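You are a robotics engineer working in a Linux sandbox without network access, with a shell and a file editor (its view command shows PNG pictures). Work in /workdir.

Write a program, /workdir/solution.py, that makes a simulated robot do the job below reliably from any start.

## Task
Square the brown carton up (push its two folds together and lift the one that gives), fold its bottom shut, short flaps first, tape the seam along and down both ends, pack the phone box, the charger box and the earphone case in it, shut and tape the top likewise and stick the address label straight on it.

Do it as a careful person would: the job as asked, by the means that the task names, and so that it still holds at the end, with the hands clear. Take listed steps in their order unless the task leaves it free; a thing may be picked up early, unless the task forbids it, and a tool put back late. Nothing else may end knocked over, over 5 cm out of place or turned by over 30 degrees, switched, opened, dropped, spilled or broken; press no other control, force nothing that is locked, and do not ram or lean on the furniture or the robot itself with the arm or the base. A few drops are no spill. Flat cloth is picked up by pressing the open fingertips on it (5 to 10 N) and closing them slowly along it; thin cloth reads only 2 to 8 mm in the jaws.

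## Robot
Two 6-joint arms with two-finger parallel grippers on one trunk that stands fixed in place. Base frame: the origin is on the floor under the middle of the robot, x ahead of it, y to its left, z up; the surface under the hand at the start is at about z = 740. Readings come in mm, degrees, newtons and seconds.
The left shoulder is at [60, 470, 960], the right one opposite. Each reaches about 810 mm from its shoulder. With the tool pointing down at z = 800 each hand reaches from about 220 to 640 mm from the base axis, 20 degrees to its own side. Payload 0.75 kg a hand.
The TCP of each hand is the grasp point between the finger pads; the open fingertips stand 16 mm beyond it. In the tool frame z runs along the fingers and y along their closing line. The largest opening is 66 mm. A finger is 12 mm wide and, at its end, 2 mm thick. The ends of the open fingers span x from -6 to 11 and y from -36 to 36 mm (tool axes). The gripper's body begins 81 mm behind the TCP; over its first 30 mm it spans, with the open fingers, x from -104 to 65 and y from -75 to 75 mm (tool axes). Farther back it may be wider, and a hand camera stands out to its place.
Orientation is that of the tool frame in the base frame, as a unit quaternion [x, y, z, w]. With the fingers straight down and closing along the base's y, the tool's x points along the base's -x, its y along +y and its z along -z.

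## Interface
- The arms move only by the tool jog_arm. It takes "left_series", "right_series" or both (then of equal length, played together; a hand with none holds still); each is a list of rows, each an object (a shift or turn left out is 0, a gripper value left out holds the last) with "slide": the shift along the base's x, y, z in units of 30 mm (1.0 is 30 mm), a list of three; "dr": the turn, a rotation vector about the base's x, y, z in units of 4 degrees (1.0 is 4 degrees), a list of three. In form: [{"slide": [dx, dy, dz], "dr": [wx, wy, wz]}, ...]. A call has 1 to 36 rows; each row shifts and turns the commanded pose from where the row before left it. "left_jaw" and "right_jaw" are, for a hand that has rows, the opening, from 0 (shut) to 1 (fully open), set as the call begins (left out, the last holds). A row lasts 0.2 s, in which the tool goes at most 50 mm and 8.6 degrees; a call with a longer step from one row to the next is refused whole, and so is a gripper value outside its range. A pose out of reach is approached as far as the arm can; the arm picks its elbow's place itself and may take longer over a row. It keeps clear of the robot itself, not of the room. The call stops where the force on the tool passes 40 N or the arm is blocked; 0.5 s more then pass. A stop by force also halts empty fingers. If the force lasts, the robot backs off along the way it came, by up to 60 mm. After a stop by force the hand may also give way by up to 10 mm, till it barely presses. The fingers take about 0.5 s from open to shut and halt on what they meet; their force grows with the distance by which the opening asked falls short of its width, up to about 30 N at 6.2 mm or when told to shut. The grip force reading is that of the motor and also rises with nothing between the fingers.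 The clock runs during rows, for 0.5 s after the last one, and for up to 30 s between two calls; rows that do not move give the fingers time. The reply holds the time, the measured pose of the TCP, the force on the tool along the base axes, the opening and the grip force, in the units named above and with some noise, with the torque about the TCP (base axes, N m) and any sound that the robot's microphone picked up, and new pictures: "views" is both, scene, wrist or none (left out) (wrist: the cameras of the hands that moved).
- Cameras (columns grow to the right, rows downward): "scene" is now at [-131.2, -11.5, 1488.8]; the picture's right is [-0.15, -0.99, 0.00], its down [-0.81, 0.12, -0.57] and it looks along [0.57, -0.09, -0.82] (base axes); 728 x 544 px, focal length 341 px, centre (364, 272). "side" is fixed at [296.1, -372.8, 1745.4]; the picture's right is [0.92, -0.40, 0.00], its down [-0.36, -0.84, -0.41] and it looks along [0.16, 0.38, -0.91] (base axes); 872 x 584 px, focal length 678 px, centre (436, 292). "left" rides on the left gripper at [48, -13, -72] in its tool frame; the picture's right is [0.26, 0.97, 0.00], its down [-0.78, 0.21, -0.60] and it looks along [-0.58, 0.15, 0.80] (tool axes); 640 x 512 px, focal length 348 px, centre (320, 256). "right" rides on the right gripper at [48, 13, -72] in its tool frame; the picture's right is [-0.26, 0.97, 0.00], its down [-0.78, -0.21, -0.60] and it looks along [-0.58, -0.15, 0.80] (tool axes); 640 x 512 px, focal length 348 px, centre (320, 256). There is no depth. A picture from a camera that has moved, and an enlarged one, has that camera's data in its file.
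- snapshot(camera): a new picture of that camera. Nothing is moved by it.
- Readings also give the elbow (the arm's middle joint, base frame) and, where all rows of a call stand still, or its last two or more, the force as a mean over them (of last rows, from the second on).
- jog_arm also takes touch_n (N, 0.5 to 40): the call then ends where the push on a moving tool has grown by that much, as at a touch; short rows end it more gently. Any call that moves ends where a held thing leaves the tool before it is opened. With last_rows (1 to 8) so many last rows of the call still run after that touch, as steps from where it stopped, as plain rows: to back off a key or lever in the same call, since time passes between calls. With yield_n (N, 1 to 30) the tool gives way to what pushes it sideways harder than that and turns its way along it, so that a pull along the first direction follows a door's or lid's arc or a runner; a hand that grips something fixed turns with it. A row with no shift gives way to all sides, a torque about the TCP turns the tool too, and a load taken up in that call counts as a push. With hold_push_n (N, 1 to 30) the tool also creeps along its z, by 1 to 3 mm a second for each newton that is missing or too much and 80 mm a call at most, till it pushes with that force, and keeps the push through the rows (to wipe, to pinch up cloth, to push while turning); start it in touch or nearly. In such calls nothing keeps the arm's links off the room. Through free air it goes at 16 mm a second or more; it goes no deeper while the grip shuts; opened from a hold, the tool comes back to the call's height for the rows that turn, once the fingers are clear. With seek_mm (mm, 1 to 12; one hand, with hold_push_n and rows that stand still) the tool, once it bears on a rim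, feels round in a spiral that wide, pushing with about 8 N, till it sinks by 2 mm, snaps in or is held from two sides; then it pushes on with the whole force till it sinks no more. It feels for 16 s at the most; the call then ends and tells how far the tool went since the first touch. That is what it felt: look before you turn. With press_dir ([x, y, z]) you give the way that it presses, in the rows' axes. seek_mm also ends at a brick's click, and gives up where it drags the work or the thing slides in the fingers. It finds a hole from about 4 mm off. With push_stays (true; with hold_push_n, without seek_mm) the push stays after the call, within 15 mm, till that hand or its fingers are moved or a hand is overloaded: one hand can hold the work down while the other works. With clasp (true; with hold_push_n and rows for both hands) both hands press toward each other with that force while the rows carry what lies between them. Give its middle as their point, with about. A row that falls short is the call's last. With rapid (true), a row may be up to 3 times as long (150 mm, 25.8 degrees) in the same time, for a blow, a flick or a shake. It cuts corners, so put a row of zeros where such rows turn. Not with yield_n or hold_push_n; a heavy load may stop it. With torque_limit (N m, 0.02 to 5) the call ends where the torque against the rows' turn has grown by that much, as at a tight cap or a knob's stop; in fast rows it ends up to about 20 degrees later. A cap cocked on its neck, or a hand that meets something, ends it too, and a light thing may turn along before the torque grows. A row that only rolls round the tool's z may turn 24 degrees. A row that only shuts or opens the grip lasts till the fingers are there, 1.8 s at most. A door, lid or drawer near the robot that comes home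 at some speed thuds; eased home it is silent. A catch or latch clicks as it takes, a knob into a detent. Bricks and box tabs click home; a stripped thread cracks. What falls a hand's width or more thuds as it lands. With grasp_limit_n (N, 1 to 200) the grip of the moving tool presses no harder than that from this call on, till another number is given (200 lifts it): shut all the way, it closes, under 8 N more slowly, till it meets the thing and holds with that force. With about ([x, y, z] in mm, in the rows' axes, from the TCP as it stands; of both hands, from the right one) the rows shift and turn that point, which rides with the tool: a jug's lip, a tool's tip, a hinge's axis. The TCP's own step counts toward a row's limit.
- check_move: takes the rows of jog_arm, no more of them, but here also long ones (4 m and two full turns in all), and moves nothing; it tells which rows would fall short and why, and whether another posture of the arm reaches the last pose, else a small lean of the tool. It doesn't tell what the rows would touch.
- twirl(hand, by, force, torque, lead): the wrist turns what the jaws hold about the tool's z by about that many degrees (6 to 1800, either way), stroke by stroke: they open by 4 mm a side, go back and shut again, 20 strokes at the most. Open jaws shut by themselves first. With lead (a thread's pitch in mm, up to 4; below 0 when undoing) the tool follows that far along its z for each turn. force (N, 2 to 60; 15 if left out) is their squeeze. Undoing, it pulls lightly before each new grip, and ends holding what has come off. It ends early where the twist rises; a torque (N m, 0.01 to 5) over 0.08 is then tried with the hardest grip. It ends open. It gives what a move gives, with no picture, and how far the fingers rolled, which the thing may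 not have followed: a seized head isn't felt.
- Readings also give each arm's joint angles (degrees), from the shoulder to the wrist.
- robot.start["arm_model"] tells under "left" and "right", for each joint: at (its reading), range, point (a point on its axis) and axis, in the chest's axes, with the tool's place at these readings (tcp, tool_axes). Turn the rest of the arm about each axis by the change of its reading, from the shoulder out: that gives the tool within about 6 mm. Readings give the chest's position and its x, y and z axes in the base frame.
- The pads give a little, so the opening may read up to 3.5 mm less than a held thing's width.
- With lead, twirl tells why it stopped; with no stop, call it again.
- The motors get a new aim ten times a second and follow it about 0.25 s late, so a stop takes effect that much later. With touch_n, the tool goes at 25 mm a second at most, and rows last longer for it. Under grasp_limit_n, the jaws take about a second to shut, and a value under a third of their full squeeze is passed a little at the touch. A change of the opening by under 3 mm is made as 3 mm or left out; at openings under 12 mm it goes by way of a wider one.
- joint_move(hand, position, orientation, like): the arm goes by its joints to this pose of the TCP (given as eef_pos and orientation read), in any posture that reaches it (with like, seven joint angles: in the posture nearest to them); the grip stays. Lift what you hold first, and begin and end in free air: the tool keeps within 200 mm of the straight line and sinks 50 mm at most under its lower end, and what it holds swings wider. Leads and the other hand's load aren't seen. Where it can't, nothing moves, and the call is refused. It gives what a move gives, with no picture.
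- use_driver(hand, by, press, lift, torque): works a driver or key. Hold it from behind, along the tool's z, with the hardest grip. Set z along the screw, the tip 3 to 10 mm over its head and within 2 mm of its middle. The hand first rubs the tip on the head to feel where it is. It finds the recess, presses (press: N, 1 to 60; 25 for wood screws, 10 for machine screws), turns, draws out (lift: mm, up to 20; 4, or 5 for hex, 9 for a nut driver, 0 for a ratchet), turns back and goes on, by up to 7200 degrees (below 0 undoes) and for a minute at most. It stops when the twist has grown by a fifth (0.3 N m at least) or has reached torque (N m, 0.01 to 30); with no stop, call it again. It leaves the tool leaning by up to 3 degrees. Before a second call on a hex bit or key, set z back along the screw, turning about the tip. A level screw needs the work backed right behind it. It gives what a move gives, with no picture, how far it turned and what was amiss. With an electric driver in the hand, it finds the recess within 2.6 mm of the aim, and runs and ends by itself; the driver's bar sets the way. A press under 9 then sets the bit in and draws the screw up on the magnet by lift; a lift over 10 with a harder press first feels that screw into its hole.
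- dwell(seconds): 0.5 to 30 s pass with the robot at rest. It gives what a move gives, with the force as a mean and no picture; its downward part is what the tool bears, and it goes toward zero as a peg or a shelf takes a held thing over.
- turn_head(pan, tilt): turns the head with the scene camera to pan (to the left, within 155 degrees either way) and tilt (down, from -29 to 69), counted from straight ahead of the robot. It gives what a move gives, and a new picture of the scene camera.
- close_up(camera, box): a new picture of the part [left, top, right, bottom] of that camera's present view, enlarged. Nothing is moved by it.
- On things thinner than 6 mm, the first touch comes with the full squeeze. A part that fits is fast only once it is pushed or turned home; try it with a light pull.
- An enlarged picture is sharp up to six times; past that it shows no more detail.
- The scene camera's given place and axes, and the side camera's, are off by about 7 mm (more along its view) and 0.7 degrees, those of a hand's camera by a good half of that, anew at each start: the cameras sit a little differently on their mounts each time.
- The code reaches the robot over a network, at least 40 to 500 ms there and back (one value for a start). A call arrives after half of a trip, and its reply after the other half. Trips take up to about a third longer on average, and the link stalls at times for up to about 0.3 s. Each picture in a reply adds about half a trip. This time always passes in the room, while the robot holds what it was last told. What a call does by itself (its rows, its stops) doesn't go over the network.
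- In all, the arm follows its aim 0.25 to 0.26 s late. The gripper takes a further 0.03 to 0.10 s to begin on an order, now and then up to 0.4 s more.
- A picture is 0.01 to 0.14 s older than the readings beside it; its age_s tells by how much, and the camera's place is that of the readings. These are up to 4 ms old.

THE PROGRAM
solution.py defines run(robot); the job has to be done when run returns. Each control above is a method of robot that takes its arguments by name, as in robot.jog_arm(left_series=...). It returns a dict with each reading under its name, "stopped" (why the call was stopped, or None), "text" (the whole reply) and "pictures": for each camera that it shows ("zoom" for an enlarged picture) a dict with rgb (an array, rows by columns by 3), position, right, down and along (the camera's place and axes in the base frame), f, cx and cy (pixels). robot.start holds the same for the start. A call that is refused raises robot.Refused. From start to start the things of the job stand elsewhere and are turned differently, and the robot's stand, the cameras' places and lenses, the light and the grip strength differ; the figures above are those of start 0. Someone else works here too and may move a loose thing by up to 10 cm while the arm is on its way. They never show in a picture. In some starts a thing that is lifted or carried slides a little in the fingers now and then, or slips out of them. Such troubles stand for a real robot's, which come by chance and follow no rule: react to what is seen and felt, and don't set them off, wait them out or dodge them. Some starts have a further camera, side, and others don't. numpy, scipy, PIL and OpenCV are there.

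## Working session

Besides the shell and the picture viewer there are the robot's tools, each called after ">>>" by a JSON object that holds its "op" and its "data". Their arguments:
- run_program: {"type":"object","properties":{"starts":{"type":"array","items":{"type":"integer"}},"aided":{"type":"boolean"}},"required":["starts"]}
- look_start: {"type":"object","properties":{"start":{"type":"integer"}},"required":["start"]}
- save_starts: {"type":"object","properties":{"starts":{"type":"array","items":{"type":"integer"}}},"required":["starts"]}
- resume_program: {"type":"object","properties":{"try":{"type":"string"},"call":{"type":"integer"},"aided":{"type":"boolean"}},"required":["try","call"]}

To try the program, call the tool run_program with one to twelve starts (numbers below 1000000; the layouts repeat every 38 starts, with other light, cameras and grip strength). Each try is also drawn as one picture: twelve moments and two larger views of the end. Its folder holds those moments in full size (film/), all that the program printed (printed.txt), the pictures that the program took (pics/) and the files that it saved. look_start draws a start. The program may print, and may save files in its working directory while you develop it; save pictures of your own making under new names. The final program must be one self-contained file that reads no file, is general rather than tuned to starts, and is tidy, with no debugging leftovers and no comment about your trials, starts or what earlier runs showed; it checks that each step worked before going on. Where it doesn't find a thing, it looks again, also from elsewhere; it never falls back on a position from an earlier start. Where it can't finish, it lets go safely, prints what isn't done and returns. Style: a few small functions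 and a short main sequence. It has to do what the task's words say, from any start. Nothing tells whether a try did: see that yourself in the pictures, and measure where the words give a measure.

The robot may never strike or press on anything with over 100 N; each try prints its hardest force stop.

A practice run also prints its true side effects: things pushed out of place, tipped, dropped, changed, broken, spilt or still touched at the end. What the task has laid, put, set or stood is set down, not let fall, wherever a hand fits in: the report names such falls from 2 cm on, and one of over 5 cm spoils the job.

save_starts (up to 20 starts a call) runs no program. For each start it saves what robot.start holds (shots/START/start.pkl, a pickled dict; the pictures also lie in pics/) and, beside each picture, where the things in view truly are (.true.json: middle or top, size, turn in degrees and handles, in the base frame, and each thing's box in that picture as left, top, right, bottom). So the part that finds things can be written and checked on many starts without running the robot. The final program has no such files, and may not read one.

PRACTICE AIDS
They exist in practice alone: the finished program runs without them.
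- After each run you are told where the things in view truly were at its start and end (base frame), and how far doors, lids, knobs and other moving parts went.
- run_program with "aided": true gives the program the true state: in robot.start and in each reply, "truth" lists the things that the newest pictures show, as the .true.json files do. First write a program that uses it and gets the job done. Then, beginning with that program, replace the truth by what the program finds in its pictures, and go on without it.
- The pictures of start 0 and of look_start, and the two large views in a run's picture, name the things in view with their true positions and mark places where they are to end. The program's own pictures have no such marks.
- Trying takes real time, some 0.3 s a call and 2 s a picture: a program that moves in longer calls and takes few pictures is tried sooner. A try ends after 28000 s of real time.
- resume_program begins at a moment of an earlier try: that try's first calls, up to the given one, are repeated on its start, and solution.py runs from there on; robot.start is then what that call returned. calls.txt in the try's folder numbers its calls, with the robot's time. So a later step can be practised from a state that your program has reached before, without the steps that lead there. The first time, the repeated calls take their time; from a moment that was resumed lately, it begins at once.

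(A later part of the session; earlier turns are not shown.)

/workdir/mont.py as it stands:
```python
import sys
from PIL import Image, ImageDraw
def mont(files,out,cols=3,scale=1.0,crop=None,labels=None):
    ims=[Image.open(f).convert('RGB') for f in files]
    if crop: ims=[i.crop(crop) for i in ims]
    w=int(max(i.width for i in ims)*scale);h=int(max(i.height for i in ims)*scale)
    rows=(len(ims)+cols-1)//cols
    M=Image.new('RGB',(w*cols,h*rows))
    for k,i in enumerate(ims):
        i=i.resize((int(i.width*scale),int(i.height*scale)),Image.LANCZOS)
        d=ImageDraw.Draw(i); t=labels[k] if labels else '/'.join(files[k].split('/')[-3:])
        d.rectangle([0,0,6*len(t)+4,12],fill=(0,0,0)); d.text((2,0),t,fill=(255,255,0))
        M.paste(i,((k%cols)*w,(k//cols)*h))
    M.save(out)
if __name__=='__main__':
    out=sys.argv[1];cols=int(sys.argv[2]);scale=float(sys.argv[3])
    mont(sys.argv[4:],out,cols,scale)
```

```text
truly, at the start (base frame, mm): brown carton middle [453.0, -129.0, 742.0], turned -84.0 degrees; phone box middle [297.0, 137.0, 757.0], turned 84.0 degrees; brown carton inside top [411.0, -134.0, 818.0], turned -84.0 degrees; charger box middle [415.0, 207.0, 757.0], turned -87.0 degrees; earphone case middle [478.0, 84.0, 752.0], turned 155.0 degrees; address label middle [604.0, 146.0, 815.0], turned -95.0 degrees; brown carton left bottom flap middle [367.0, -103.0, 748.0], turned to 0.0 degrees (shut 90.0, open 0.0); brown carton front bottom flap middle [367.0, -138.0, 742.0], turned to 0.0 degrees (shut 90.0, open 0.0); brown carton left wall middle [449.0, -95.0, 748.0], turned to 2.0 degrees (shut 90.0, open 0.0); brown carton back bottom flap middle [383.0, -288.0, 751.0], turned to 0.0 degrees (shut 90.0, open 0.0); brown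 carton back wall middle [468.0, -279.0, 751.0], turned to 178.0 degrees (shut 90.0, open 0.0); brown carton left top flap middle [531.0, -86.0, 748.0], turned to 0.0 degrees (shut 90.0, open 0.0); yellow test lead middle [325.0, 386.0, 743.0]; brown carton front top flap middle [539.0, -120.0, 742.0], turned to 0.0 degrees (shut 90.0, open 0.0)
truly, at the end (base frame, mm): brown carton middle [318.0, -145.0, 790.0], turned 134.0 degrees; phone box middle [422.0, -81.0, 764.0], turned -49.0 degrees; brown carton inside top [373.0, -91.0, 748.0], turned 134.0 degrees; charger box middle [357.0, -128.0, 763.0], turned -137.0 degrees; earphone case middle [391.0, -71.0, 793.0], turned -136.0 degrees; address label middle [345.0, -109.0, 840.0], turned -136.0 degrees; yellow banana plug middle [303.0, 533.0, 746.0], turned 0.0 degrees; yellow banana plug middle [347.0, 533.0, 746.0], turned 0.0 degrees; white usb plug middle [408.0, 531.0, 744.0], turned 0.0 degrees; yellow test lead middle [325.0, 386.0, 743.0]; white usb plug middle [452.0, 531.0, 744.0], turned 0.0 degrees; white test lead middle [430.0, 389.0, 742.0]; blue tape gun middle [534.0, -528.0, 769.0], turned 5.0 degrees
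truly, parts that move: brown carton left bottom flap turns from 90 (shut) to 0 (open) degrees: 0 at the start, 0 to 150.9 on the way, 89.7 at the end; brown carton front bottom flap turns from 90 (shut) to 0 (open) degrees: 0 at the start, -7.4 to 90.4 on the way, 90 at the end; brown carton left wall turns from 90 (shut) to 0 (open) degrees: 2 at the start, 2 to 135 on the way, 87.4 at the end; brown carton back bottom flap turns from 90 (shut) to 0 (open) degrees: 0 at the start, -21.7 to 90.5 on the way, 90 at the end; brown carton back wall turns from 90 (shut) to 0 (open) degrees: 178 at the start, 45 to 178 on the way, 92.6 at the end; brown carton left top flap turns from 90 (shut) to 0 (open) degrees: 0 at the start, 0 to 132.9 on the way, 89.9 at the end; brown carton front top flap turns from 90 (shut) to 0 (open) degrees: 0 at the start, -61.4 to 90.4 on the way, 90.2 at the end; brown carton back top flap turns from 90 (shut) to 0 (open) degrees: 0 at the start, -60.4 to 90.5 on the way, 90.2 at the end
The carton is packed, taped and labelled.

start 235: the program ran to its end; ended at 1512 s after 675 calls; force stops 0; side effects: none; picture: runs/159_start235/film.png
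truly, at the start (base frame, mm): brown carton middle [413.0, -63.0, 742.0], turned -54.0 degrees; phone box middle [307.0, 148.0, 757.0], turned -93.0 degrees; brown carton inside top [378.0, -88.0, 818.0], turned -54.0 degrees; charger box middle [534.0, 250.0, 757.0], turned 63.0 degrees; earphone case middle [401.0, 192.0, 752.0], turned 71.0 degrees; address label middle [629.0, 109.0, 815.0], turned -72.0 degrees; brown carton left bottom flap middle [325.0, -83.0, 748.0], turned to 0.0 degrees (shut 90.0, open 0.0); brown carton front bottom flap middle [342.0, -114.0, 742.0], turned to 0.0 degrees (shut 90.0, open 0.0); brown carton left wall middle [392.0, -35.0, 748.0], turned to 2.0 degrees (shut 90.0, open 0.0); yellow test lead middle [325.0, 386.0, 743.0]; white test lead middle [430.0, 389.0, 742.0]; brown carton back bottom flap middle [430.0, -235.0, 751.0], turned to 0.0 degrees (shut 90.0, open 0.0); brown carton left top flap middle [459.0, 13.0, 748.0], turned to 0.0 degrees (shut 90.0, open 0.0); brown carton front top flap middle [483.0, -13.0, 742.0], turned to 0.0 degrees (shut 90.0, open 0.0); brown carton back wall middle [500.0, -185.0, 751.0], turned to 178.0 degrees (shut 90.0, open 0.0); yellow banana plug middle [347.0, 533.0, 746.0], turned 0.0 degrees
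truly, at the end (base frame, mm): brown carton middle [319.0, -160.0, 790.0], turned 137.0 degrees; phone box middle [415.0, -89.0, 764.0], turned -45.0 degrees; brown carton inside top [371.0, -104.0, 748.0], turned 137.0 degrees; charger box middle [353.0, -137.0, 763.0], turned 45.0 degrees; earphone case middle [392.0, -80.0, 793.0], turned 46.0 degrees; address label middle [347.0, -124.0, 840.0], turned -134.0 degrees; yellow banana plug middle [303.0, 533.0, 746.0], turned 0.0 degrees; yellow banana plug middle [347.0, 533.0, 746.0], turned 0.0 degrees; white usb plug middle [408.0, 531.0, 744.0], turned 0.0 degrees; yellow test lead middle [325.0, 386.0, 743.0]; white usb plug middle [452.0, 531.0, 744.0], turned 0.0 degrees; white test lead middle [430.0, 389.0, 742.0]
truly, parts that move: brown carton left bottom flap turns from 90 (shut) to 0 (open) degrees: 0 at the start, 0 to 149.1 on the way, 89.7 at the end; brown carton front bottom flap turns from 90 (shut) to 0 (open) degrees: 0 at the start, -5.7 to 90.4 on the way, 90 at the end; brown carton left wall turns from 90 (shut) to 0 (open) degrees: 2 at the start, 2 to 135 on the way, 87.5 at the end; brown carton back bottom flap turns from 90 (shut) to 0 (open) degrees: 0 at the start, -23.6 to 90.5 on the way, 90 at the end; brown carton left top flap turns from 90 (shut) to 0 (open) degrees: 0 at the start, 0 to 130.9 on the way, 89.9 at the end; brown carton front top flap turns from 90 (shut) to 0 (open) degrees: 0 at the start, -59.8 to 90.4 on the way, 90.2 at the end; brown carton back wall turns from 90 (shut) to 0 (open) degrees: 178 at the start, 45 to 178 on the way, 92.5 at the end; brown carton back top flap turns from 90 (shut) to 0 (open) degrees: 0 at the start, -58.6 to 90.5 on the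 way, 90.2 at the end
The carton is packed, taped and labelled.

start 237: the program ran to its end; ended at 1352 s after 616 calls; force stops 0; side effects: none; picture: runs/159_start237/film.png
truly, at the start (base frame, mm): brown carton middle [458.0, -107.0, 742.0], turned -61.0 degrees; phone box middle [322.0, 185.0, 757.0], turned -105.0 degrees; brown carton inside top [421.0, -127.0, 818.0], turned -61.0 degrees; charger box middle [441.0, 238.0, 757.0], turned 64.0 degrees; earphone case middle [444.0, 109.0, 752.0], turned 170.0 degrees; address label middle [625.0, 103.0, 815.0], turned -91.0 degrees; brown carton left bottom flap middle [369.0, -117.0, 748.0], turned to 0.0 degrees (shut 90.0, open 0.0); brown carton front bottom flap middle [383.0, -149.0, 742.0], turned to 0.0 degrees (shut 90.0, open 0.0); brown carton left wall middle [441.0, -76.0, 748.0], turned to 2.0 degrees (shut 90.0, open 0.0); brown carton left top flap middle [513.0, -36.0, 748.0], turned to 0.0 degrees (shut 90.0, open 0.0); brown carton front top flap middle [533.0, -65.0, 742.0], turned to 0.0 degrees (shut 90.0, open 0.0); brown carton back bottom flap middle [456.0, -280.0, 751.0], turned to 0.0 degrees (shut 90.0, open 0.0); brown carton back wall middle [531.0, -238.0, 751.0], turned to 178.0 degrees (shut 90.0, open 0.0); brown carton back top flap middle [607.0, -195.0, 751.0], turned to 0.0 degrees (shut 90.0, open 0.0); yellow test lead middle [325.0, 386.0, 743.0]; white test lead middle [430.0, 389.0, 742.0]
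truly, at the end (base frame, mm): brown carton middle [315.0, -154.0, 790.0], turned 136.0 degrees; phone box middle [419.0, -90.0, 764.0], turned -48.0 degrees; charger box middle [354.0, -137.0, 763.0], turned 46.0 degrees; earphone case middle [390.0, -75.0, 793.0], turned -135.0 degrees; address label middle [345.0, -120.0, 840.0], turned -134.0 degrees; yellow banana plug middle [303.0, 533.0, 746.0], turned 0.0 degrees; yellow banana plug middle [347.0, 533.0, 746.0], turned 0.0 degrees; white usb plug middle [408.0, 531.0, 744.0], turned 0.0 degrees; yellow test lead middle [325.0, 386.0, 743.0]; white usb plug middle [452.0, 531.0, 744.0], turned 0.0 degrees; white test lead middle [430.0, 389.0, 742.0]; blue tape gun middle [546.0, -493.0, 769.0], turned 1.0 degrees
truly, parts that move: brown carton left bottom flap turns from 90 (shut) to 0 (open) degrees: 0 at the start, 0 to 150.9 on the way, 89.7 at the end; brown carton front bottom flap turns from 90 (shut) to 0 (open) degrees: 0 at the start, -6.8 to 90.4 on the way, 90 at the end; brown carton left wall turns from 90 (shut) to 0 (open) degrees: 2 at the start, 2 to 135 on the way, 87.5 at the end; brown carton left top flap turns from 90 (shut) to 0 (open) degrees: 0 at the start, 0 to 130.1 on the way, 89.9 at the end; brown carton front top flap turns from 90 (shut) to 0 (open) degrees: 0 at the start, -59.9 to 90.4 on the way, 90.3 at the end; brown carton back bottom flap turns from 90 (shut) to 0 (open) degrees: 0 at the start, -24.6 to 90.4 on the way, 90 at the end; brown carton back wall turns from 90 (shut) to 0 (open) degrees: 178 at the start, 45 to 178 on the way, 92.5 at the end; brown carton back top flap turns from 90 (shut) to 0 (open) degrees: 0 at the start, -58.4 to 90.5 on the way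, 90.2 at the end
The carton is packed, taped and labelled.

start 238: the program ran to its end; ended at 1397 s after 606 calls; force stops 0; side effects: none; picture: runs/159_start238/film.png
truly, at the start (base frame, mm): brown carton middle [398.0, -93.0, 742.0], turned -99.0 degrees; phone box middle [310.0, 160.0, 757.0], turned -102.0 degrees; brown carton inside top [356.0, -86.0, 818.0], turned -99.0 degrees; charger box middle [456.0, 138.0, 757.0], turned -4.0 degrees; earphone case middle [571.0, 236.0, 752.0], turned 51.0 degrees; address label middle [583.0, 108.0, 815.0], turned -89.0 degrees; brown carton left bottom flap middle [322.0, -45.0, 748.0], turned to 0.0 degrees (shut 90.0, open 0.0); brown carton front bottom flap middle [313.0, -79.0, 742.0], turned to 0.0 degrees (shut 90.0, open 0.0); brown carton left wall middle [404.0, -58.0, 748.0], turned to 2.0 degrees (shut 90.0, open 0.0); brown carton back bottom flap middle [290.0, -227.0, 751.0], turned to 0.0 degrees (shut 90.0, open 0.0); brown carton left top flap middle [485.0, -71.0, 748.0], turned to 0.0 degrees (shut 90.0, open 0.0); brown carton back wall middle [375.0, -241.0, 751.0], turned to 178.0 degrees (shut 90.0, open 0.0); brown carton front top flap middle [483.0, -106.0, 742.0], turned to 0.0 degrees (shut 90.0, open 0.0); brown carton back top flap middle [460.0, -254.0, 751.0], turned to 0.0 degrees (shut 90.0, open 0.0); yellow test lead middle [325.0, 386.0, 743.0]; label feeder middle [609.0, 109.0, 777.0], turned -89.0 degrees
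truly, at the end (base frame, mm): brown carton middle [314.0, -161.0, 790.0], turned 137.0 degrees; phone box middle [413.0, -94.0, 764.0], turned -43.0 degrees; brown carton inside top [367.0, -105.0, 748.0], turned 137.0 degrees; charger box middle [349.0, -142.0, 763.0], turned 46.0 degrees; earphone case middle [386.0, -81.0, 793.0], turned 46.0 degrees; address label middle [346.0, -119.0, 840.0], turned -134.0 degrees; yellow banana plug middle [303.0, 533.0, 746.0], turned 0.0 degrees; yellow banana plug middle [347.0, 533.0, 746.0], turned 0.0 degrees; white usb plug middle [408.0, 531.0, 744.0], turned 0.0 degrees; yellow test lead middle [325.0, 386.0, 743.0]; white usb plug middle [452.0, 531.0, 744.0], turned 0.0 degrees; white test lead middle [430.0, 389.0, 742.0]; blue tape gun middle [543.0, -486.0, 769.0], turned 13.0 degrees; bench meter middle [600.0, 650.0, 790.0], turned -90.0 degrees
truly, parts that move: brown carton left bottom flap turns from 90 (shut) to 0 (open) degrees: 0 at the start, 0 to 151.4 on the way, 89.7 at the end; brown carton front bottom flap turns from 90 (shut) to 0 (open) degrees: 0 at the start, -6.9 to 90.4 on the way, 90 at the end; brown carton left wall turns from 90 (shut) to 0 (open) degrees: 2 at the start, 2 to 135 on the way, 87.4 at the end; brown carton back bottom flap turns from 90 (shut) to 0 (open) degrees: 0 at the start, -19.4 to 90.5 on the way, 90 at the end; brown carton left top flap turns from 90 (shut) to 0 (open) degrees: 0 at the start, 0 to 132.9 on the way, 90 at the end; brown carton back wall turns from 90 (shut) to 0 (open) degrees: 178 at the start, 45 to 178 on the way, 92.6 at the end; brown carton front top flap turns from 90 (shut) to 0 (open) degrees: 0 at the start, -60.8 to 90.4 on the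 way, 90.3 at the end; brown carton back top flap turns from 90 (shut) to 0 (open) degrees: 0 at the start, -59.4 to 90.5 on the way, 90.2 at the end
The carton is packed, taped and labelled.

start 239: the program ran to its end; ended at 1842 s after 812 calls; force stops 0; side effects: none; picture: runs/159_start239/film.png
truly, at the start (base frame, mm): phone box middle [334.0, 153.0, 757.0], turned -175.0 degrees; brown carton inside top [442.0, -66.0, 818.0], turned -117.0 degrees; charger box middle [506.0, 230.0, 757.0], turned 85.0 degrees; earphone case middle [329.0, 42.0, 752.0], turned 42.0 degrees; address label middle [561.0, 123.0, 815.0], turned -90.0 degrees; brown carton back bottom flap middle [335.0, -180.0, 751.0], turned to 0.0 degrees (shut 90.0, open 0.0); brown carton left bottom flap middle [422.0, -17.0, 748.0], turned to 0.0 degrees (shut 90.0, open 0.0); brown carton front bottom flap middle [403.0, -46.0, 742.0], turned to 0.0 degrees (shut 90.0, open 0.0); brown carton back wall middle [413.0, -219.0, 751.0], turned to 178.0 degrees (shut 90.0, open 0.0); yellow test lead middle [325.0, 386.0, 743.0]; label feeder middle [587.0, 123.0, 777.0], turned -90.0 degrees; brown carton left wall middle [496.0, -54.0, 748.0], turned to 2.0 degrees (shut 90.0, open 0.0); white test lead middle [430.0, 389.0, 742.0]; brown carton back top flap middle [490.0, -258.0, 751.0], turned to 0.0 degrees (shut 90.0, open 0.0); brown carton front top flap middle [557.0, -124.0, 742.0], turned to 0.0 degrees (shut 90.0, open 0.0); brown carton left top flap middle [569.0, -91.0, 748.0], turned to 0.0 degrees (shut 90.0, open 0.0)
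truly, at the end (base frame, mm): brown carton middle [324.0, -162.0, 790.0], turned 138.0 degrees; phone box middle [421.0, -92.0, 764.0], turned 134.0 degrees; brown carton inside top [375.0, -105.0, 748.0], turned 138.0 degrees; charger box middle [361.0, -144.0, 763.0], turned 47.0 degrees; earphone case middle [392.0, -80.0, 793.0], turned 47.0 degrees; address label middle [354.0, -119.0, 840.0], turned -132.0 degrees; yellow banana plug middle [303.0, 533.0, 746.0], turned 0.0 degrees; yellow banana plug middle [347.0, 533.0, 746.0], turned 0.0 degrees; white usb plug middle [408.0, 531.0, 744.0], turned 0.0 degrees; yellow test lead middle [325.0, 386.0, 743.0]; white usb plug middle [452.0, 531.0, 744.0], turned 0.0 degrees; white test lead middle [430.0, 389.0, 742.0]; blue tape gun middle [509.0, -503.0, 769.0], turned 17.0 degrees
truly, parts that move: brown carton back bottom flap turns from 90 (shut) to 0 (open) degrees: 0 at the start, -25.3 to 90.5 on the way, 90 at the end; brown carton left bottom flap turns from 90 (shut) to 0 (open) degrees: 0 at the start, -0.2 to 151.2 on the way, 89.7 at the end; brown carton front bottom flap turns from 90 (shut) to 0 (open) degrees: 0 at the start, -9.8 to 90.4 on the way, 90 at the end; brown carton back wall turns from 90 (shut) to 0 (open) degrees: 178 at the start, 45 to 178 on the way, 92.4 at the end; brown carton left wall turns from 90 (shut) to 0 (open) degrees: 2 at the start, 2 to 135 on the way, 87.6 at the end; brown carton back top flap turns from 90 (shut) to 0 (open) degrees: 0 at the start, -61.6 to 90.5 on the way, 90.3 at the end; brown carton front top flap turns from 90 (shut) to 0 (open) degrees: 0 at the start, -58.4 to 90.4 on the way, 90.3 at the end; brown carton left top flap turns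 from 90 (shut) to 0 (open) degrees: 0 at the start, -1.4 to 133 on the way, 90 at the end
The carton is packed, taped and labelled.

start 240: the program ran to its end; ended at 1531 s after 670 calls; force stops 0; side effects: none; picture: runs/159_start240/film.png
truly, at the start (base frame, mm): brown carton middle [430.0, -95.0, 742.0], turned -90.0 degrees; phone box middle [304.0, 194.0, 757.0], turned -86.0 degrees; brown carton inside top [388.0, -95.0, 818.0], turned -90.0 degrees; charger box middle [416.0, 84.0, 757.0], turned -28.0 degrees; earphone case middle [504.0, 57.0, 752.0], turned 77.0 degrees; address label middle [585.0, 130.0, 815.0], turned -90.0 degrees; brown carton front bottom flap middle [344.0, -95.0, 742.0], turned to 0.0 degrees (shut 90.0, open 0.0); brown carton left bottom flap middle [348.0, -60.0, 748.0], turned to 0.0 degrees (shut 90.0, open 0.0); brown carton back bottom flap middle [344.0, -245.0, 751.0], turned to 0.0 degrees (shut 90.0, open 0.0); brown carton left wall middle [430.0, -60.0, 748.0], turned to 2.0 degrees (shut 90.0, open 0.0); brown carton back wall middle [430.0, -245.0, 751.0], turned to 178.0 degrees (shut 90.0, open 0.0); brown carton left top flap middle [512.0, -60.0, 748.0], turned to 0.0 degrees (shut 90.0, open 0.0); brown carton front top flap middle [516.0, -95.0, 742.0], turned to 0.0 degrees (shut 90.0, open 0.0); brown carton back top flap middle [516.0, -245.0, 751.0], turned to 0.0 degrees (shut 90.0, open 0.0); yellow test lead middle [325.0, 386.0, 743.0]; label feeder middle [611.0, 130.0, 777.0], turned -90.0 degrees
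truly, at the end (base frame, mm): brown carton middle [318.0, -163.0, 790.0], turned 138.0 degrees; phone box middle [415.0, -95.0, 764.0], turned -48.0 degrees; brown carton inside top [369.0, -106.0, 748.0], turned 138.0 degrees; earphone case middle [386.0, -84.0, 793.0], turned 46.0 degrees; address label middle [349.0, -123.0, 840.0], turned -133.0 degrees; yellow banana plug middle [303.0, 533.0, 746.0], turned 0.0 degrees; yellow banana plug middle [347.0, 533.0, 746.0], turned 0.0 degrees; white usb plug middle [408.0, 531.0, 744.0], turned 0.0 degrees; yellow test lead middle [325.0, 386.0, 743.0]; white usb plug middle [452.0, 531.0, 744.0], turned 0.0 degrees; blue tape gun middle [469.0, -492.0, 769.0], turned 9.0 degrees; white test lead middle [430.0, 389.0, 742.0]
truly, parts that move: brown carton front bottom flap turns from 90 (shut) to 0 (open) degrees: 0 at the start, -6.3 to 90.5 on the way, 90 at the end; brown carton left bottom flap turns from 90 (shut) to 0 (open) degrees: 0 at the start, -0.4 to 150.7 on the way, 89.7 at the end; brown carton back bottom flap turns from 90 (shut) to 0 (open) degrees: 0 at the start, -20.6 to 90.5 on the way, 90 at the end; brown carton left wall turns from 90 (shut) to 0 (open) degrees: 2 at the start, 2 to 135 on the way, 87.7 at the end; brown carton back wall turns from 90 (shut) to 0 (open) degrees: 178 at the start, 45 to 178 on the way, 92.3 at the end; brown carton left top flap turns from 90 (shut) to 0 (open) degrees: 0 at the start, -1.6 to 133 on the way, 90 at the end; brown carton front top flap turns from 90 (shut) to 0 (open) degrees: 0 at the start, -59 to 90.4 on the way, 90.3 at the end; brown carton back top flap turns from 90 (shut) to 0 (open) degrees: 0 at the start, -60.5 to 90.5 on the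 way, 90.3 at the end
The carton is packed, taped and labelled.

start 243: the program ran to its end; ended at 1775 s after 716 calls; force stops 5, the hardest at 51 N; side effects: none; picture: runs/159_start243/film.png
truly, at the start (base frame, mm): phone box middle [309.0, 155.0, 757.0], turned -82.0 degrees; brown carton inside top [460.0, -73.0, 818.0], turned -155.0 degrees; charger box middle [494.0, 137.0, 757.0], turned 31.0 degrees; earphone case middle [297.0, 31.0, 752.0], turned 95.0 degrees; address label middle [590.0, 89.0, 815.0], turned -87.0 degrees; brown carton back wall middle [342.0, -174.0, 751.0], turned to 178.0 degrees (shut 90.0, open 0.0); brown carton back bottom flap middle [305.0, -96.0, 751.0], turned to 0.0 degrees (shut 90.0, open 0.0); brown carton back top flap middle [378.0, -253.0, 751.0], turned to 0.0 degrees (shut 90.0, open 0.0); brown carton front bottom flap middle [441.0, -33.0, 742.0], turned to 0.0 degrees (shut 90.0, open 0.0); brown carton left wall middle [509.0, -96.0, 748.0], turned to 2.0 degrees (shut 90.0, open 0.0); brown carton left bottom flap middle [475.0, -21.0, 748.0], turned to 0.0 degrees (shut 90.0, open 0.0); brown carton front top flap middle [514.0, -189.0, 742.0], turned to 0.0 degrees (shut 90.0, open 0.0); yellow banana plug middle [347.0, 533.0, 746.0], turned 0.0 degrees; yellow banana plug middle [303.0, 533.0, 746.0], turned 0.0 degrees; white usb plug middle [408.0, 531.0, 744.0], turned 0.0 degrees; brown carton left top flap middle [544.0, -171.0, 748.0], turned to 0.0 degrees (shut 90.0, open 0.0)
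truly, at the end (base frame, mm): brown carton middle [325.0, 98.0, 864.0], turned 166.0 degrees; phone box middle [293.0, 183.0, 757.0], turned -99.0 degrees; brown carton inside top [307.0, 24.0, 906.0], turned 166.0 degrees; charger box middle [503.0, 170.0, 757.0], turned 31.0 degrees; earphone case middle [369.0, 170.0, 752.0], turned -178.0 degrees; address label middle [590.0, 89.0, 815.0], turned -87.0 degrees; yellow banana plug middle [303.0, 533.0, 746.0], turned 0.0 degrees; blue tape gun middle [387.0, -597.0, 769.0], turned 7.0 degrees; yellow banana plug middle [347.0, 533.0, 746.0], turned 0.0 degrees; white usb plug middle [408.0, 531.0, 744.0], turned 0.0 degrees; yellow test lead middle [325.0, 386.0, 743.0]; white usb plug middle [452.0, 531.0, 744.0], turned 0.0 degrees; white test lead middle [430.0, 389.0, 742.0]
truly, parts that move: brown carton back wall turns from 90 (shut) to 0 (open) degrees: 178 at the start, 45.9 to 178 on the way, 91.1 at the end; brown carton back bottom flap turns from 90 (shut) to 0 (open) degrees: 0 at the start, -18.1 to 90.9 on the way, 90.5 at the end; brown carton back top flap turns from 90 (shut) to 0 (open) degrees: 0 at the start, -0.2 to 6.1 on the way, 0.7 at the end; brown carton front bottom flap turns from 90 (shut) to 0 (open) degrees: 0 at the start, -7.4 to 90.5 on the way, 90.4 at the end; brown carton left wall turns from 90 (shut) to 0 (open) degrees: 2 at the start, 2 to 134.1 on the way, 88.9 at the end; brown carton left bottom flap turns from 90 (shut) to 0 (open) degrees: 0 at the start, 0 to 150.7 on the way, 92.2 at the end; brown carton front top flap turns from 90 (shut) to 0 (open) degrees: 0 at the start, -4.9 to 3.5 on the way, -1.8 at the end; brown carton left top flap turns from 90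 (shut) to 0 (open) degrees: 0 at the start, 0 to 5.1 on the way, 1.3 at the end
Trouble: stopped in row 8 (right hand): the force on the tool passed its limit at 45 N (the readings are from after the stop); the commanded pose is now the measured one
Trouble: stopped in row 6 (right hand): the force on the tool passed its limit at 51 N (the readings are from after the stop); the commanded pose is now the measured one
Trouble: stopped in row 3 (right hand): the arm was blocked; the commanded pose is now the measured one
Trouble: stopped in row 5 (right hand): the force on the tool passed its limit at 40 N (the readings are from after the stop); the commanded pose is now the measured one
Trouble: the right hand cannot reach [447. -37. 956.]
Trouble: the right hand cannot reach [ 494. -430.  790.]
Not done: shut and tape its bottom, turn it over, pack the phone box, pack the charger box, pack the earphone case, shut and tape its top, stick the label on

start 244: the program ran to its end; ended at 1830 s after 792 calls; force stops 0; side effects: none; picture: runs/159_start244/film.png
truly, at the start (base frame, mm): brown carton middle [415.0, -134.0, 742.0], turned -73.0 degrees; phone box middle [319.0, 158.0, 757.0], turned -105.0 degrees; brown carton inside top [375.0, -146.0, 818.0], turned -73.0 degrees; charger box middle [437.0, 47.0, 757.0], turned 81.0 degrees; earphone case middle [429.0, 203.0, 752.0], turned 58.0 degrees; address label middle [593.0, 107.0, 815.0], turned -76.0 degrees; brown carton left bottom flap middle [326.0, -124.0, 748.0], turned to 0.0 degrees (shut 90.0, open 0.0); brown carton front bottom flap middle [332.0, -159.0, 742.0], turned to 0.0 degrees (shut 90.0, open 0.0); brown carton left wall middle [405.0, -101.0, 748.0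], turned to 2.0 degrees (shut 90.0, open 0.0); brown carton left top flap middle [484.0, -77.0, 748.0], turned to 0.0 degrees (shut 90.0, open 0.0); brown carton front top flap middle [498.0, -110.0, 742.0], turned to 0.0 degrees (shut 90.0, open 0.0); brown carton back bottom flap middle [375.0, -303.0, 751.0], turned to 0.0 degrees (shut 90.0, open 0.0); brown carton back wall middle [458.0, -278.0, 751.0], turned to 178.0 degrees (shut 90.0, open 0.0); brown carton back top flap middle [540.0, -254.0, 751.0], turned to 0.0 degrees (shut 90.0, open 0.0); yellow test lead middle [325.0, 386.0, 743.0]; white test lead middle [430.0, 389.0, 742.0]
truly, at the end (base frame, mm): brown carton middle [319.0, -161.0, 790.0], turned 138.0 degrees; phone box middle [413.0, -87.0, 764.0], turned -43.0 degrees; brown carton inside top [370.0, -103.0, 748.0], turned 138.0 degrees; charger box middle [355.0, -142.0, 763.0], turned 47.0 degrees; earphone case middle [388.0, -79.0, 793.0], turned 139.0 degrees; address label middle [348.0, -121.0, 840.0], turned -132.0 degrees; yellow banana plug middle [303.0, 533.0, 746.0], turned 0.0 degrees; yellow banana plug middle [347.0, 533.0, 746.0], turned 0.0 degrees; white usb plug middle [408.0, 531.0, 744.0], turned 0.0 degrees; yellow test lead middle [325.0, 386.0, 743.0]; white usb plug middle [452.0, 531.0, 744.0], turned 0.0 degrees; white test lead middle [430.0, 389.0, 742.0]; blue tape gun middle [484.0, -456.0, 769.0], turned 22.0 degrees
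truly, parts that move: brown carton left bottom flap turns from 90 (shut) to 0 (open) degrees: 0 at the start, -0.1 to 150.3 on the way, 89.7 at the end; brown carton front bottom flap turns from 90 (shut) to 0 (open) degrees: 0 at the start, -7.1 to 90.4 on the way, 90 at the end; brown carton left wall turns from 90 (shut) to 0 (open) degrees: 2 at the start, 2 to 134.7 on the way, 87.5 at the end; brown carton left top flap turns from 90 (shut) to 0 (open) degrees: 0 at the start, -0.3 to 133 on the way, 89.9 at the end; brown carton front top flap turns from 90 (shut) to 0 (open) degrees: 0 at the start, -60.9 to 90.4 on the way, 90.3 at the end; brown carton back bottom flap turns from 90 (shut) to 0 (open) degrees: 0 at the start, -19.7 to 90.5 on the way, 90 at the end; brown carton back wall turns from 90 (shut) to 0 (open) degrees: 178 at the start, 45.3 to 178 on the way, 92.5 at the end; brown carton back top flap turns from 90 (shut) to 0 (open) degrees: 0 at the start, -61.5 to 90.5 on the way, 90.3 at the end
The carton is packed, taped and labelled.

start 246: the program ran to its end; ended at 1719 s after 731 calls; force stops 0; side effects: none; picture: runs/159_start246/film.png
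truly, at the start (base frame, mm): brown carton middle [430.0, -90.0, 742.0], turned -114.0 degrees; phone box middle [358.0, 149.0, 757.0], turned -73.0 degrees; brown carton inside top [391.0, -73.0, 818.0], turned -114.0 degrees; charger box middle [477.0, 194.0, 757.0], turned 89.0 degrees; earphone case middle [486.0, 112.0, 752.0], turned 58.0 degrees; address label middle [625.0, 133.0, 815.0], turned -60.0 degrees; brown carton back bottom flap middle [291.0, -193.0, 751.0], turned to 0.0 degrees (shut 90.0, open 0.0); brown carton front bottom flap middle [351.0, -56.0, 742.0], turned to 0.0 degrees (shut 90.0, open 0.0); brown carton left bottom flap middle [369.0, -25.0, 748.0], turned to 0.0 degrees (shut 90.0, open 0.0); yellow test lead middle [325.0, 386.0, 743.0]; brown carton back wall middle [370.0, -228.0, 751.0], turned to 178.0 degrees (shut 90.0, open 0.0); white test lead middle [430.0, 389.0, 742.0]; brown carton left wall middle [444.0, -58.0, 748.0], turned to 2.0 degrees (shut 90.0, open 0.0); brown carton back top flap middle [449.0, -262.0, 751.0], turned to 0.0 degrees (shut 90.0, open 0.0); brown carton left top flap middle [520.0, -91.0, 748.0], turned to 0.0 degrees (shut 90.0, open 0.0); brown carton front top flap middle [509.0, -125.0, 742.0], turned to 0.0 degrees (shut 90.0, open 0.0)
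truly, at the end (base frame, mm): brown carton middle [324.0, -151.0, 790.0], turned 138.0 degrees; phone box middle [421.0, -84.0, 764.0], turned -44.0 degrees; brown carton inside top [376.0, -95.0, 748.0], turned 138.0 degrees; charger box middle [357.0, -132.0, 763.0], turned 47.0 degrees; earphone case middle [396.0, -71.0, 793.0], turned 48.0 degrees; address label middle [351.0, -110.0, 840.0], turned -132.0 degrees; yellow banana plug middle [303.0, 533.0, 746.0], turned 0.0 degrees; yellow banana plug middle [347.0, 533.0, 746.0], turned 0.0 degrees; white usb plug middle [408.0, 531.0, 744.0], turned 0.0 degrees; blue tape gun middle [450.0, -523.0, 769.0], turned 3.0 degrees; yellow test lead middle [325.0, 386.0, 743.0]; white usb plug middle [452.0, 531.0, 744.0], turned 0.0 degrees; white test lead middle [430.0, 389.0, 742.0]; bench meter middle [600.0, 650.0, 790.0], turned -90.0 degrees
truly, parts that move: brown carton back bottom flap turns from 90 (shut) to 0 (open) degrees: 0 at the start, -23.4 to 90.5 on the way, 90 at the end; brown carton front bottom flap turns from 90 (shut) to 0 (open) degrees: 0 at the start, -6 to 90.4 on the way, 90 at the end; brown carton left bottom flap turns from 90 (shut) to 0 (open) degrees: 0 at the start, 0 to 150.9 on the way, 89.7 at the end; brown carton back wall turns from 90 (shut) to 0 (open) degrees: 178 at the start, 45 to 178 on the way, 92.5 at the end; brown carton left wall turns from 90 (shut) to 0 (open) degrees: 2 at the start, 2 to 135 on the way, 87.5 at the end; brown carton back top flap turns from 90 (shut) to 0 (open) degrees: 0 at the start, -59.9 to 90.5 on the way, 90.2 at the end; brown carton left top flap turns from 90 (shut) to 0 (open) degrees: 0 at the start, 0 to 132.9 on the way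, 89.9 at the end; brown carton front top flap turns from 90 (shut) to 0 (open) degrees: 0 at the start, -61.1 to 90.4 on the way, 90.2 at the end
The carton is packed, taped and labelled.
```

```bash
cd /workdir; cat ver.py; python3 ver.py runs/159_start23{0,2,3,5,7}
```

```text
import sys,glob,os,re
from mont import mont
from PIL import Image
# for each try: the tape-check pictures (bottom, top) and the last label zoom
def picks(d):
    fs=sorted(glob.glob(d+'/pics/*.png'))
    kind=[re.search(r'_(\w+)\.png',os.path.basename(f)).group(1) for f in fs]
    out=[]
    for i in range(len(fs)-4):
        if kind[i:i+5]==['zoom','zoom','zoom','left','right']:
            out.append([fs[i+2],fs[i+3],fs[i+4]])
    z=[f for f,k in zip(fs,kind) if k=='zoom']
    return out,z[-1]
files=[]
for d in sys.argv[1:]:
    o,l=picks(d)
    print(d,len(o))
    o=o[-2:]
    for g in o: files+=g
    files.append(l)
mont(files,'tmp/a.png',7,0.36,labels=[f.split('/')[-3][4:]+' '+os.path.basename(f)[:-4] for f in files])
runs/159_start230 2
runs/159_start232 2
runs/159_start233 2
runs/159_start235 2
runs/159_start237 2
```

View /workdir/tmp/a.png

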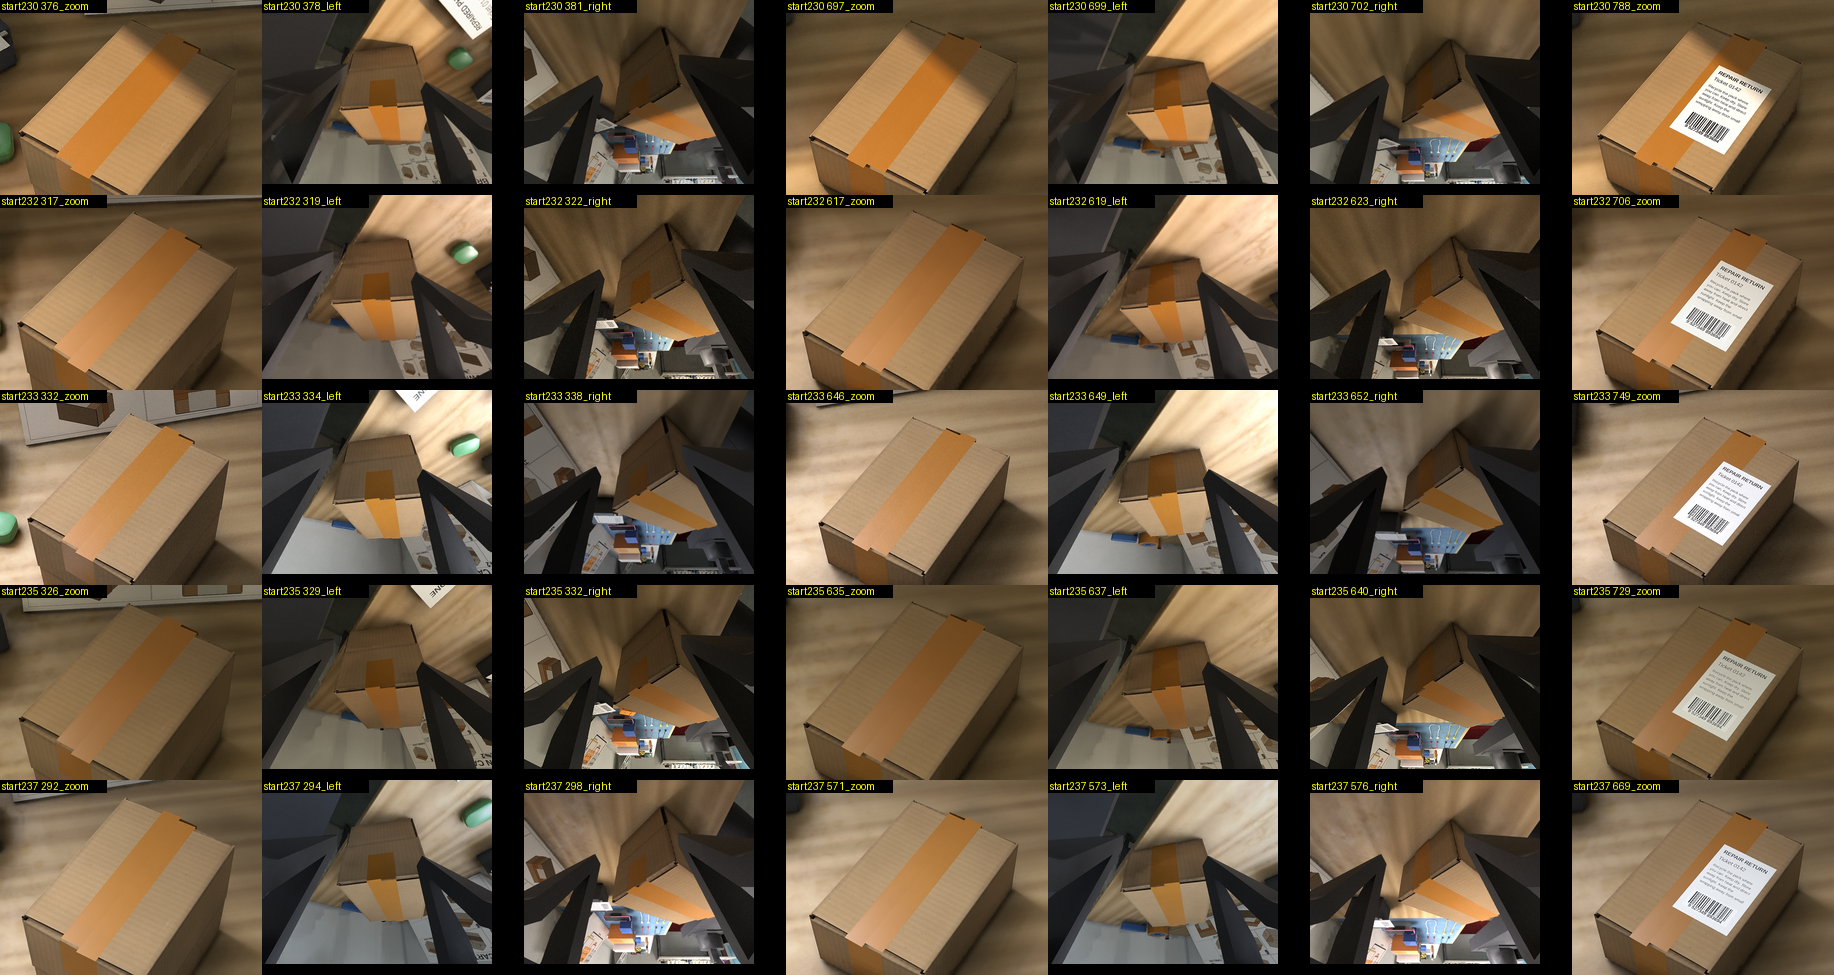

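```bash
cd /workdir && python3 ver.py runs/159_start2{38,39,40,44,46}
```

```text
runs/159_start238 2
runs/159_start239 2
runs/159_start240 2
runs/159_start244 2
runs/159_start246 2
```

View /workdir/tmp/a.png

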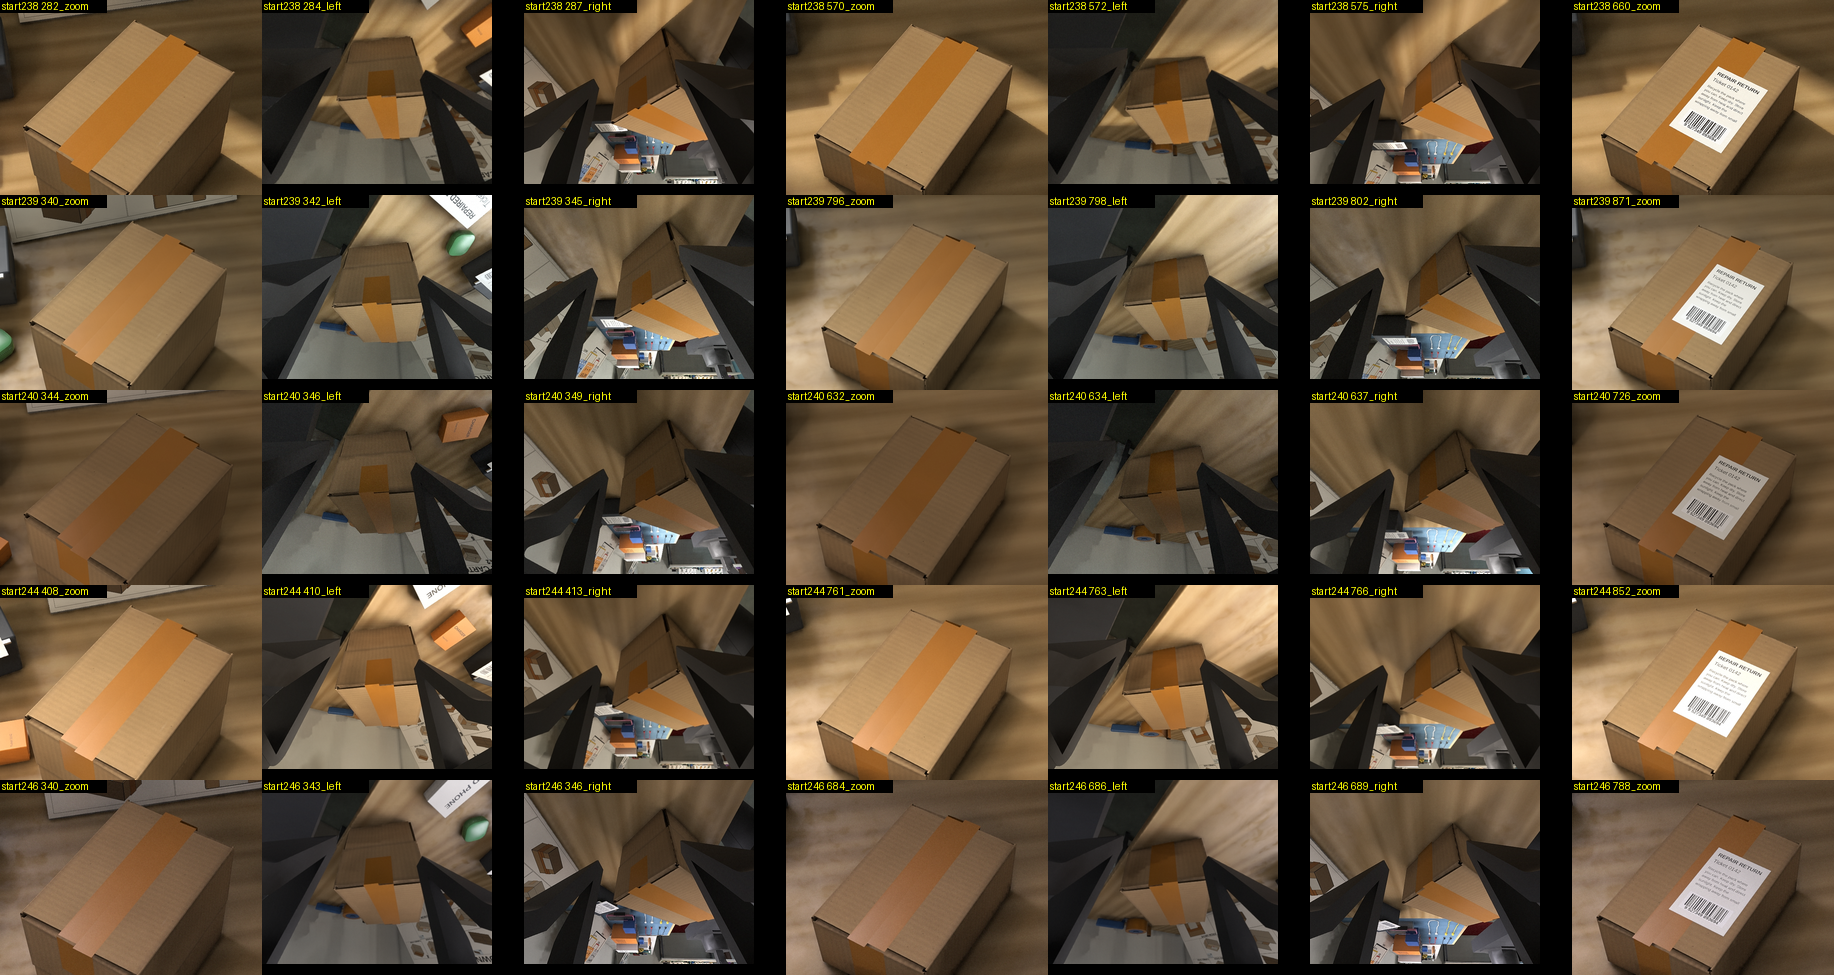

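View /workdir/runs/159_start243/film.png

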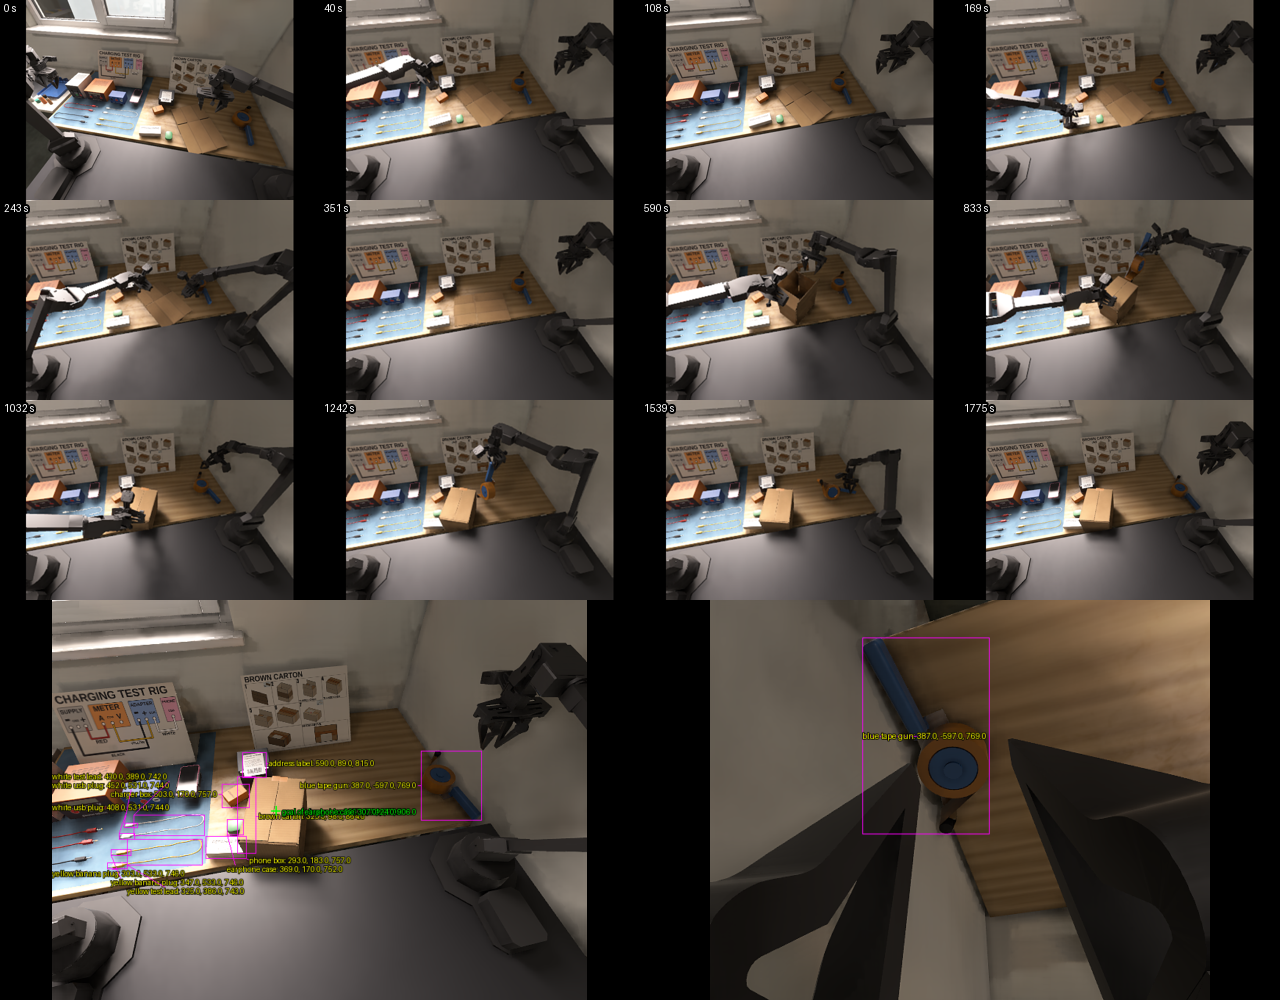

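```bash
cd /workdir; cd runs/159_start243; ls; ls film; sed -n 330,420p calls.txt | tr '\n' ';' | sed 's/ s jog_arm//g' | cut -c1-2500; echo; ls pics | grep png | awk -F_ '$1>300' | tr '\n' ' '
```

```text
calls.txt
film
film.png
pics
printed.txt
solution.py
00_0s.png
01_40s.png
02_108s.png
03_169s.png
04_243s.png
05_351s.png
06_590s.png
07_833s.png
08_1032s.png
09_1242s.png
10_1539s.png
11_1775s.png
330 829.8;331 831.5;332 833.5;333 834.4;334 835.2;335 836.8;336 838.3;337 839.9;338 841.4;339 844.0;340 848.2;341 849.0;342 851.8;343 853.3;344 854.8;345 856.5;346 858.6;347 860.1;348 864.2;349 866.8;350 874.8;351 877.7;352 883.6;353 886.2;354 887.5;355 889.0;356 890.5;357 893.2;358 901.1;359 902.0;360 904.7;361 904.9 s close_up;362 911.6 s close_up;363 916.1;364 917.2;365 918.1;366 919.0;367 920.0;368 921.3;369 922.2;370 923.9;371 926.2;372 928.7;373 930.0;374 932.5;375 932.7 s close_up;376 934.5 s close_up;377 937.0 s close_up;378 938.8 s close_up;379 944.5;380 944.7 s snapshot;381 946.7;382 946.9 s snapshot;383 952.8;384 959.1;385 959.3 s snapshot;386 965.7;387 965.9 s close_up;388 968.3 s close_up;389 972.1;390 977.6;391 978.5;392 979.4;393 980.3;394 981.2;395 984.0;396 984.1 s close_up;397 996.4;398 996.6 s snapshot;399 1005.8;400 1006.9;401 1008.2;402 1009.1;403 1010.8;404 1013.1;405 1015.6;406 1016.9;407 1019.4;408 1019.6 s close_up;409 1032.2;410 1032.4 s snapshot;411 1037.1;412 1038.2;413 1039.5;414 1041.2;415 1043.7;416 1047.4;417 1055.5;418 1057.2;419 1057.3 s close_up;420 1057.6 s snapshot;

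302_zoom.png 314_zoom.png 324_zoom.png 336_zoom.png 338_right.png 350_zoom.png 353_right.png 368_zoom.png 369_left.png 406_zoom.png 407_zoom.png 421_zoom.png 422_zoom.png 423_zoom.png 424_zoom.png 426_left.png 428_left.png 431_right.png 433_zoom.png 434_zoom.png 443_zoom.png 445_right.png 455_zoom.png 458_right.png 467_zoom.png 468_left.png 485_zoom.png 486_zoom.png 501_zoom.png 512_zoom.png 530_zoom.png 541_zoom.png 542_zoom.png 543_zoom.png 544_zoom.png 546_left.png 548_left.png 552_right.png 554_zoom.png 555_zoom.png 561_zoom.png 563_right.png 575_zoom.png 578_right.png 591_zoom.png 592_left.png 670_zoom.png 671_zoom.png 685_zoom.png 702_zoom.png 715_zoom.png 716_zoom.png 717_zoom.png 718_zoom.png 720_left.png 722_left.png 725_right.png 727_zoom.png 728_zoom.png 736_zoom.png 738_right.png 751_zoom.png 753_right.png 
```

```bash
cd /workdir && P=runs/159_start243/pics; python3 mont.py tmp/a.png 4 0.62 $P/350_zoom.png $P/353_right.png $P/368_zoom.png $P/369_left.png runs/159_start243/film/07_833s.png $P/406_zoom.png $P/407_zoom.png $P/421_zoom.png $P/424_zoom.png $P/426_left.png $P/428_left.png $P/431_right.png; sed -n 300,331p runs/159_start243/calls.txt | tr '\n' ';' | sed 's/ s jog_arm//g'
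```

```text
300 764.1;301 765.0;302 766.3;303 768.0;304 770.3;305 772.8;306 774.1;307 776.6;308 776.8 s close_up;309 790.0;310 790.1 s snapshot;311 794.8;312 795.9;313 796.9;314 797.8;315 798.8;316 800.1;317 801.0;318 801.9;319 802.8;320 804.5;321 807.0;322 810.9;323 819.0;324 820.7;325 820.9 s close_up;326 821.1 s snapshot;327 827.1;328 828.0;329 828.9;330 829.8;331 831.5;
```

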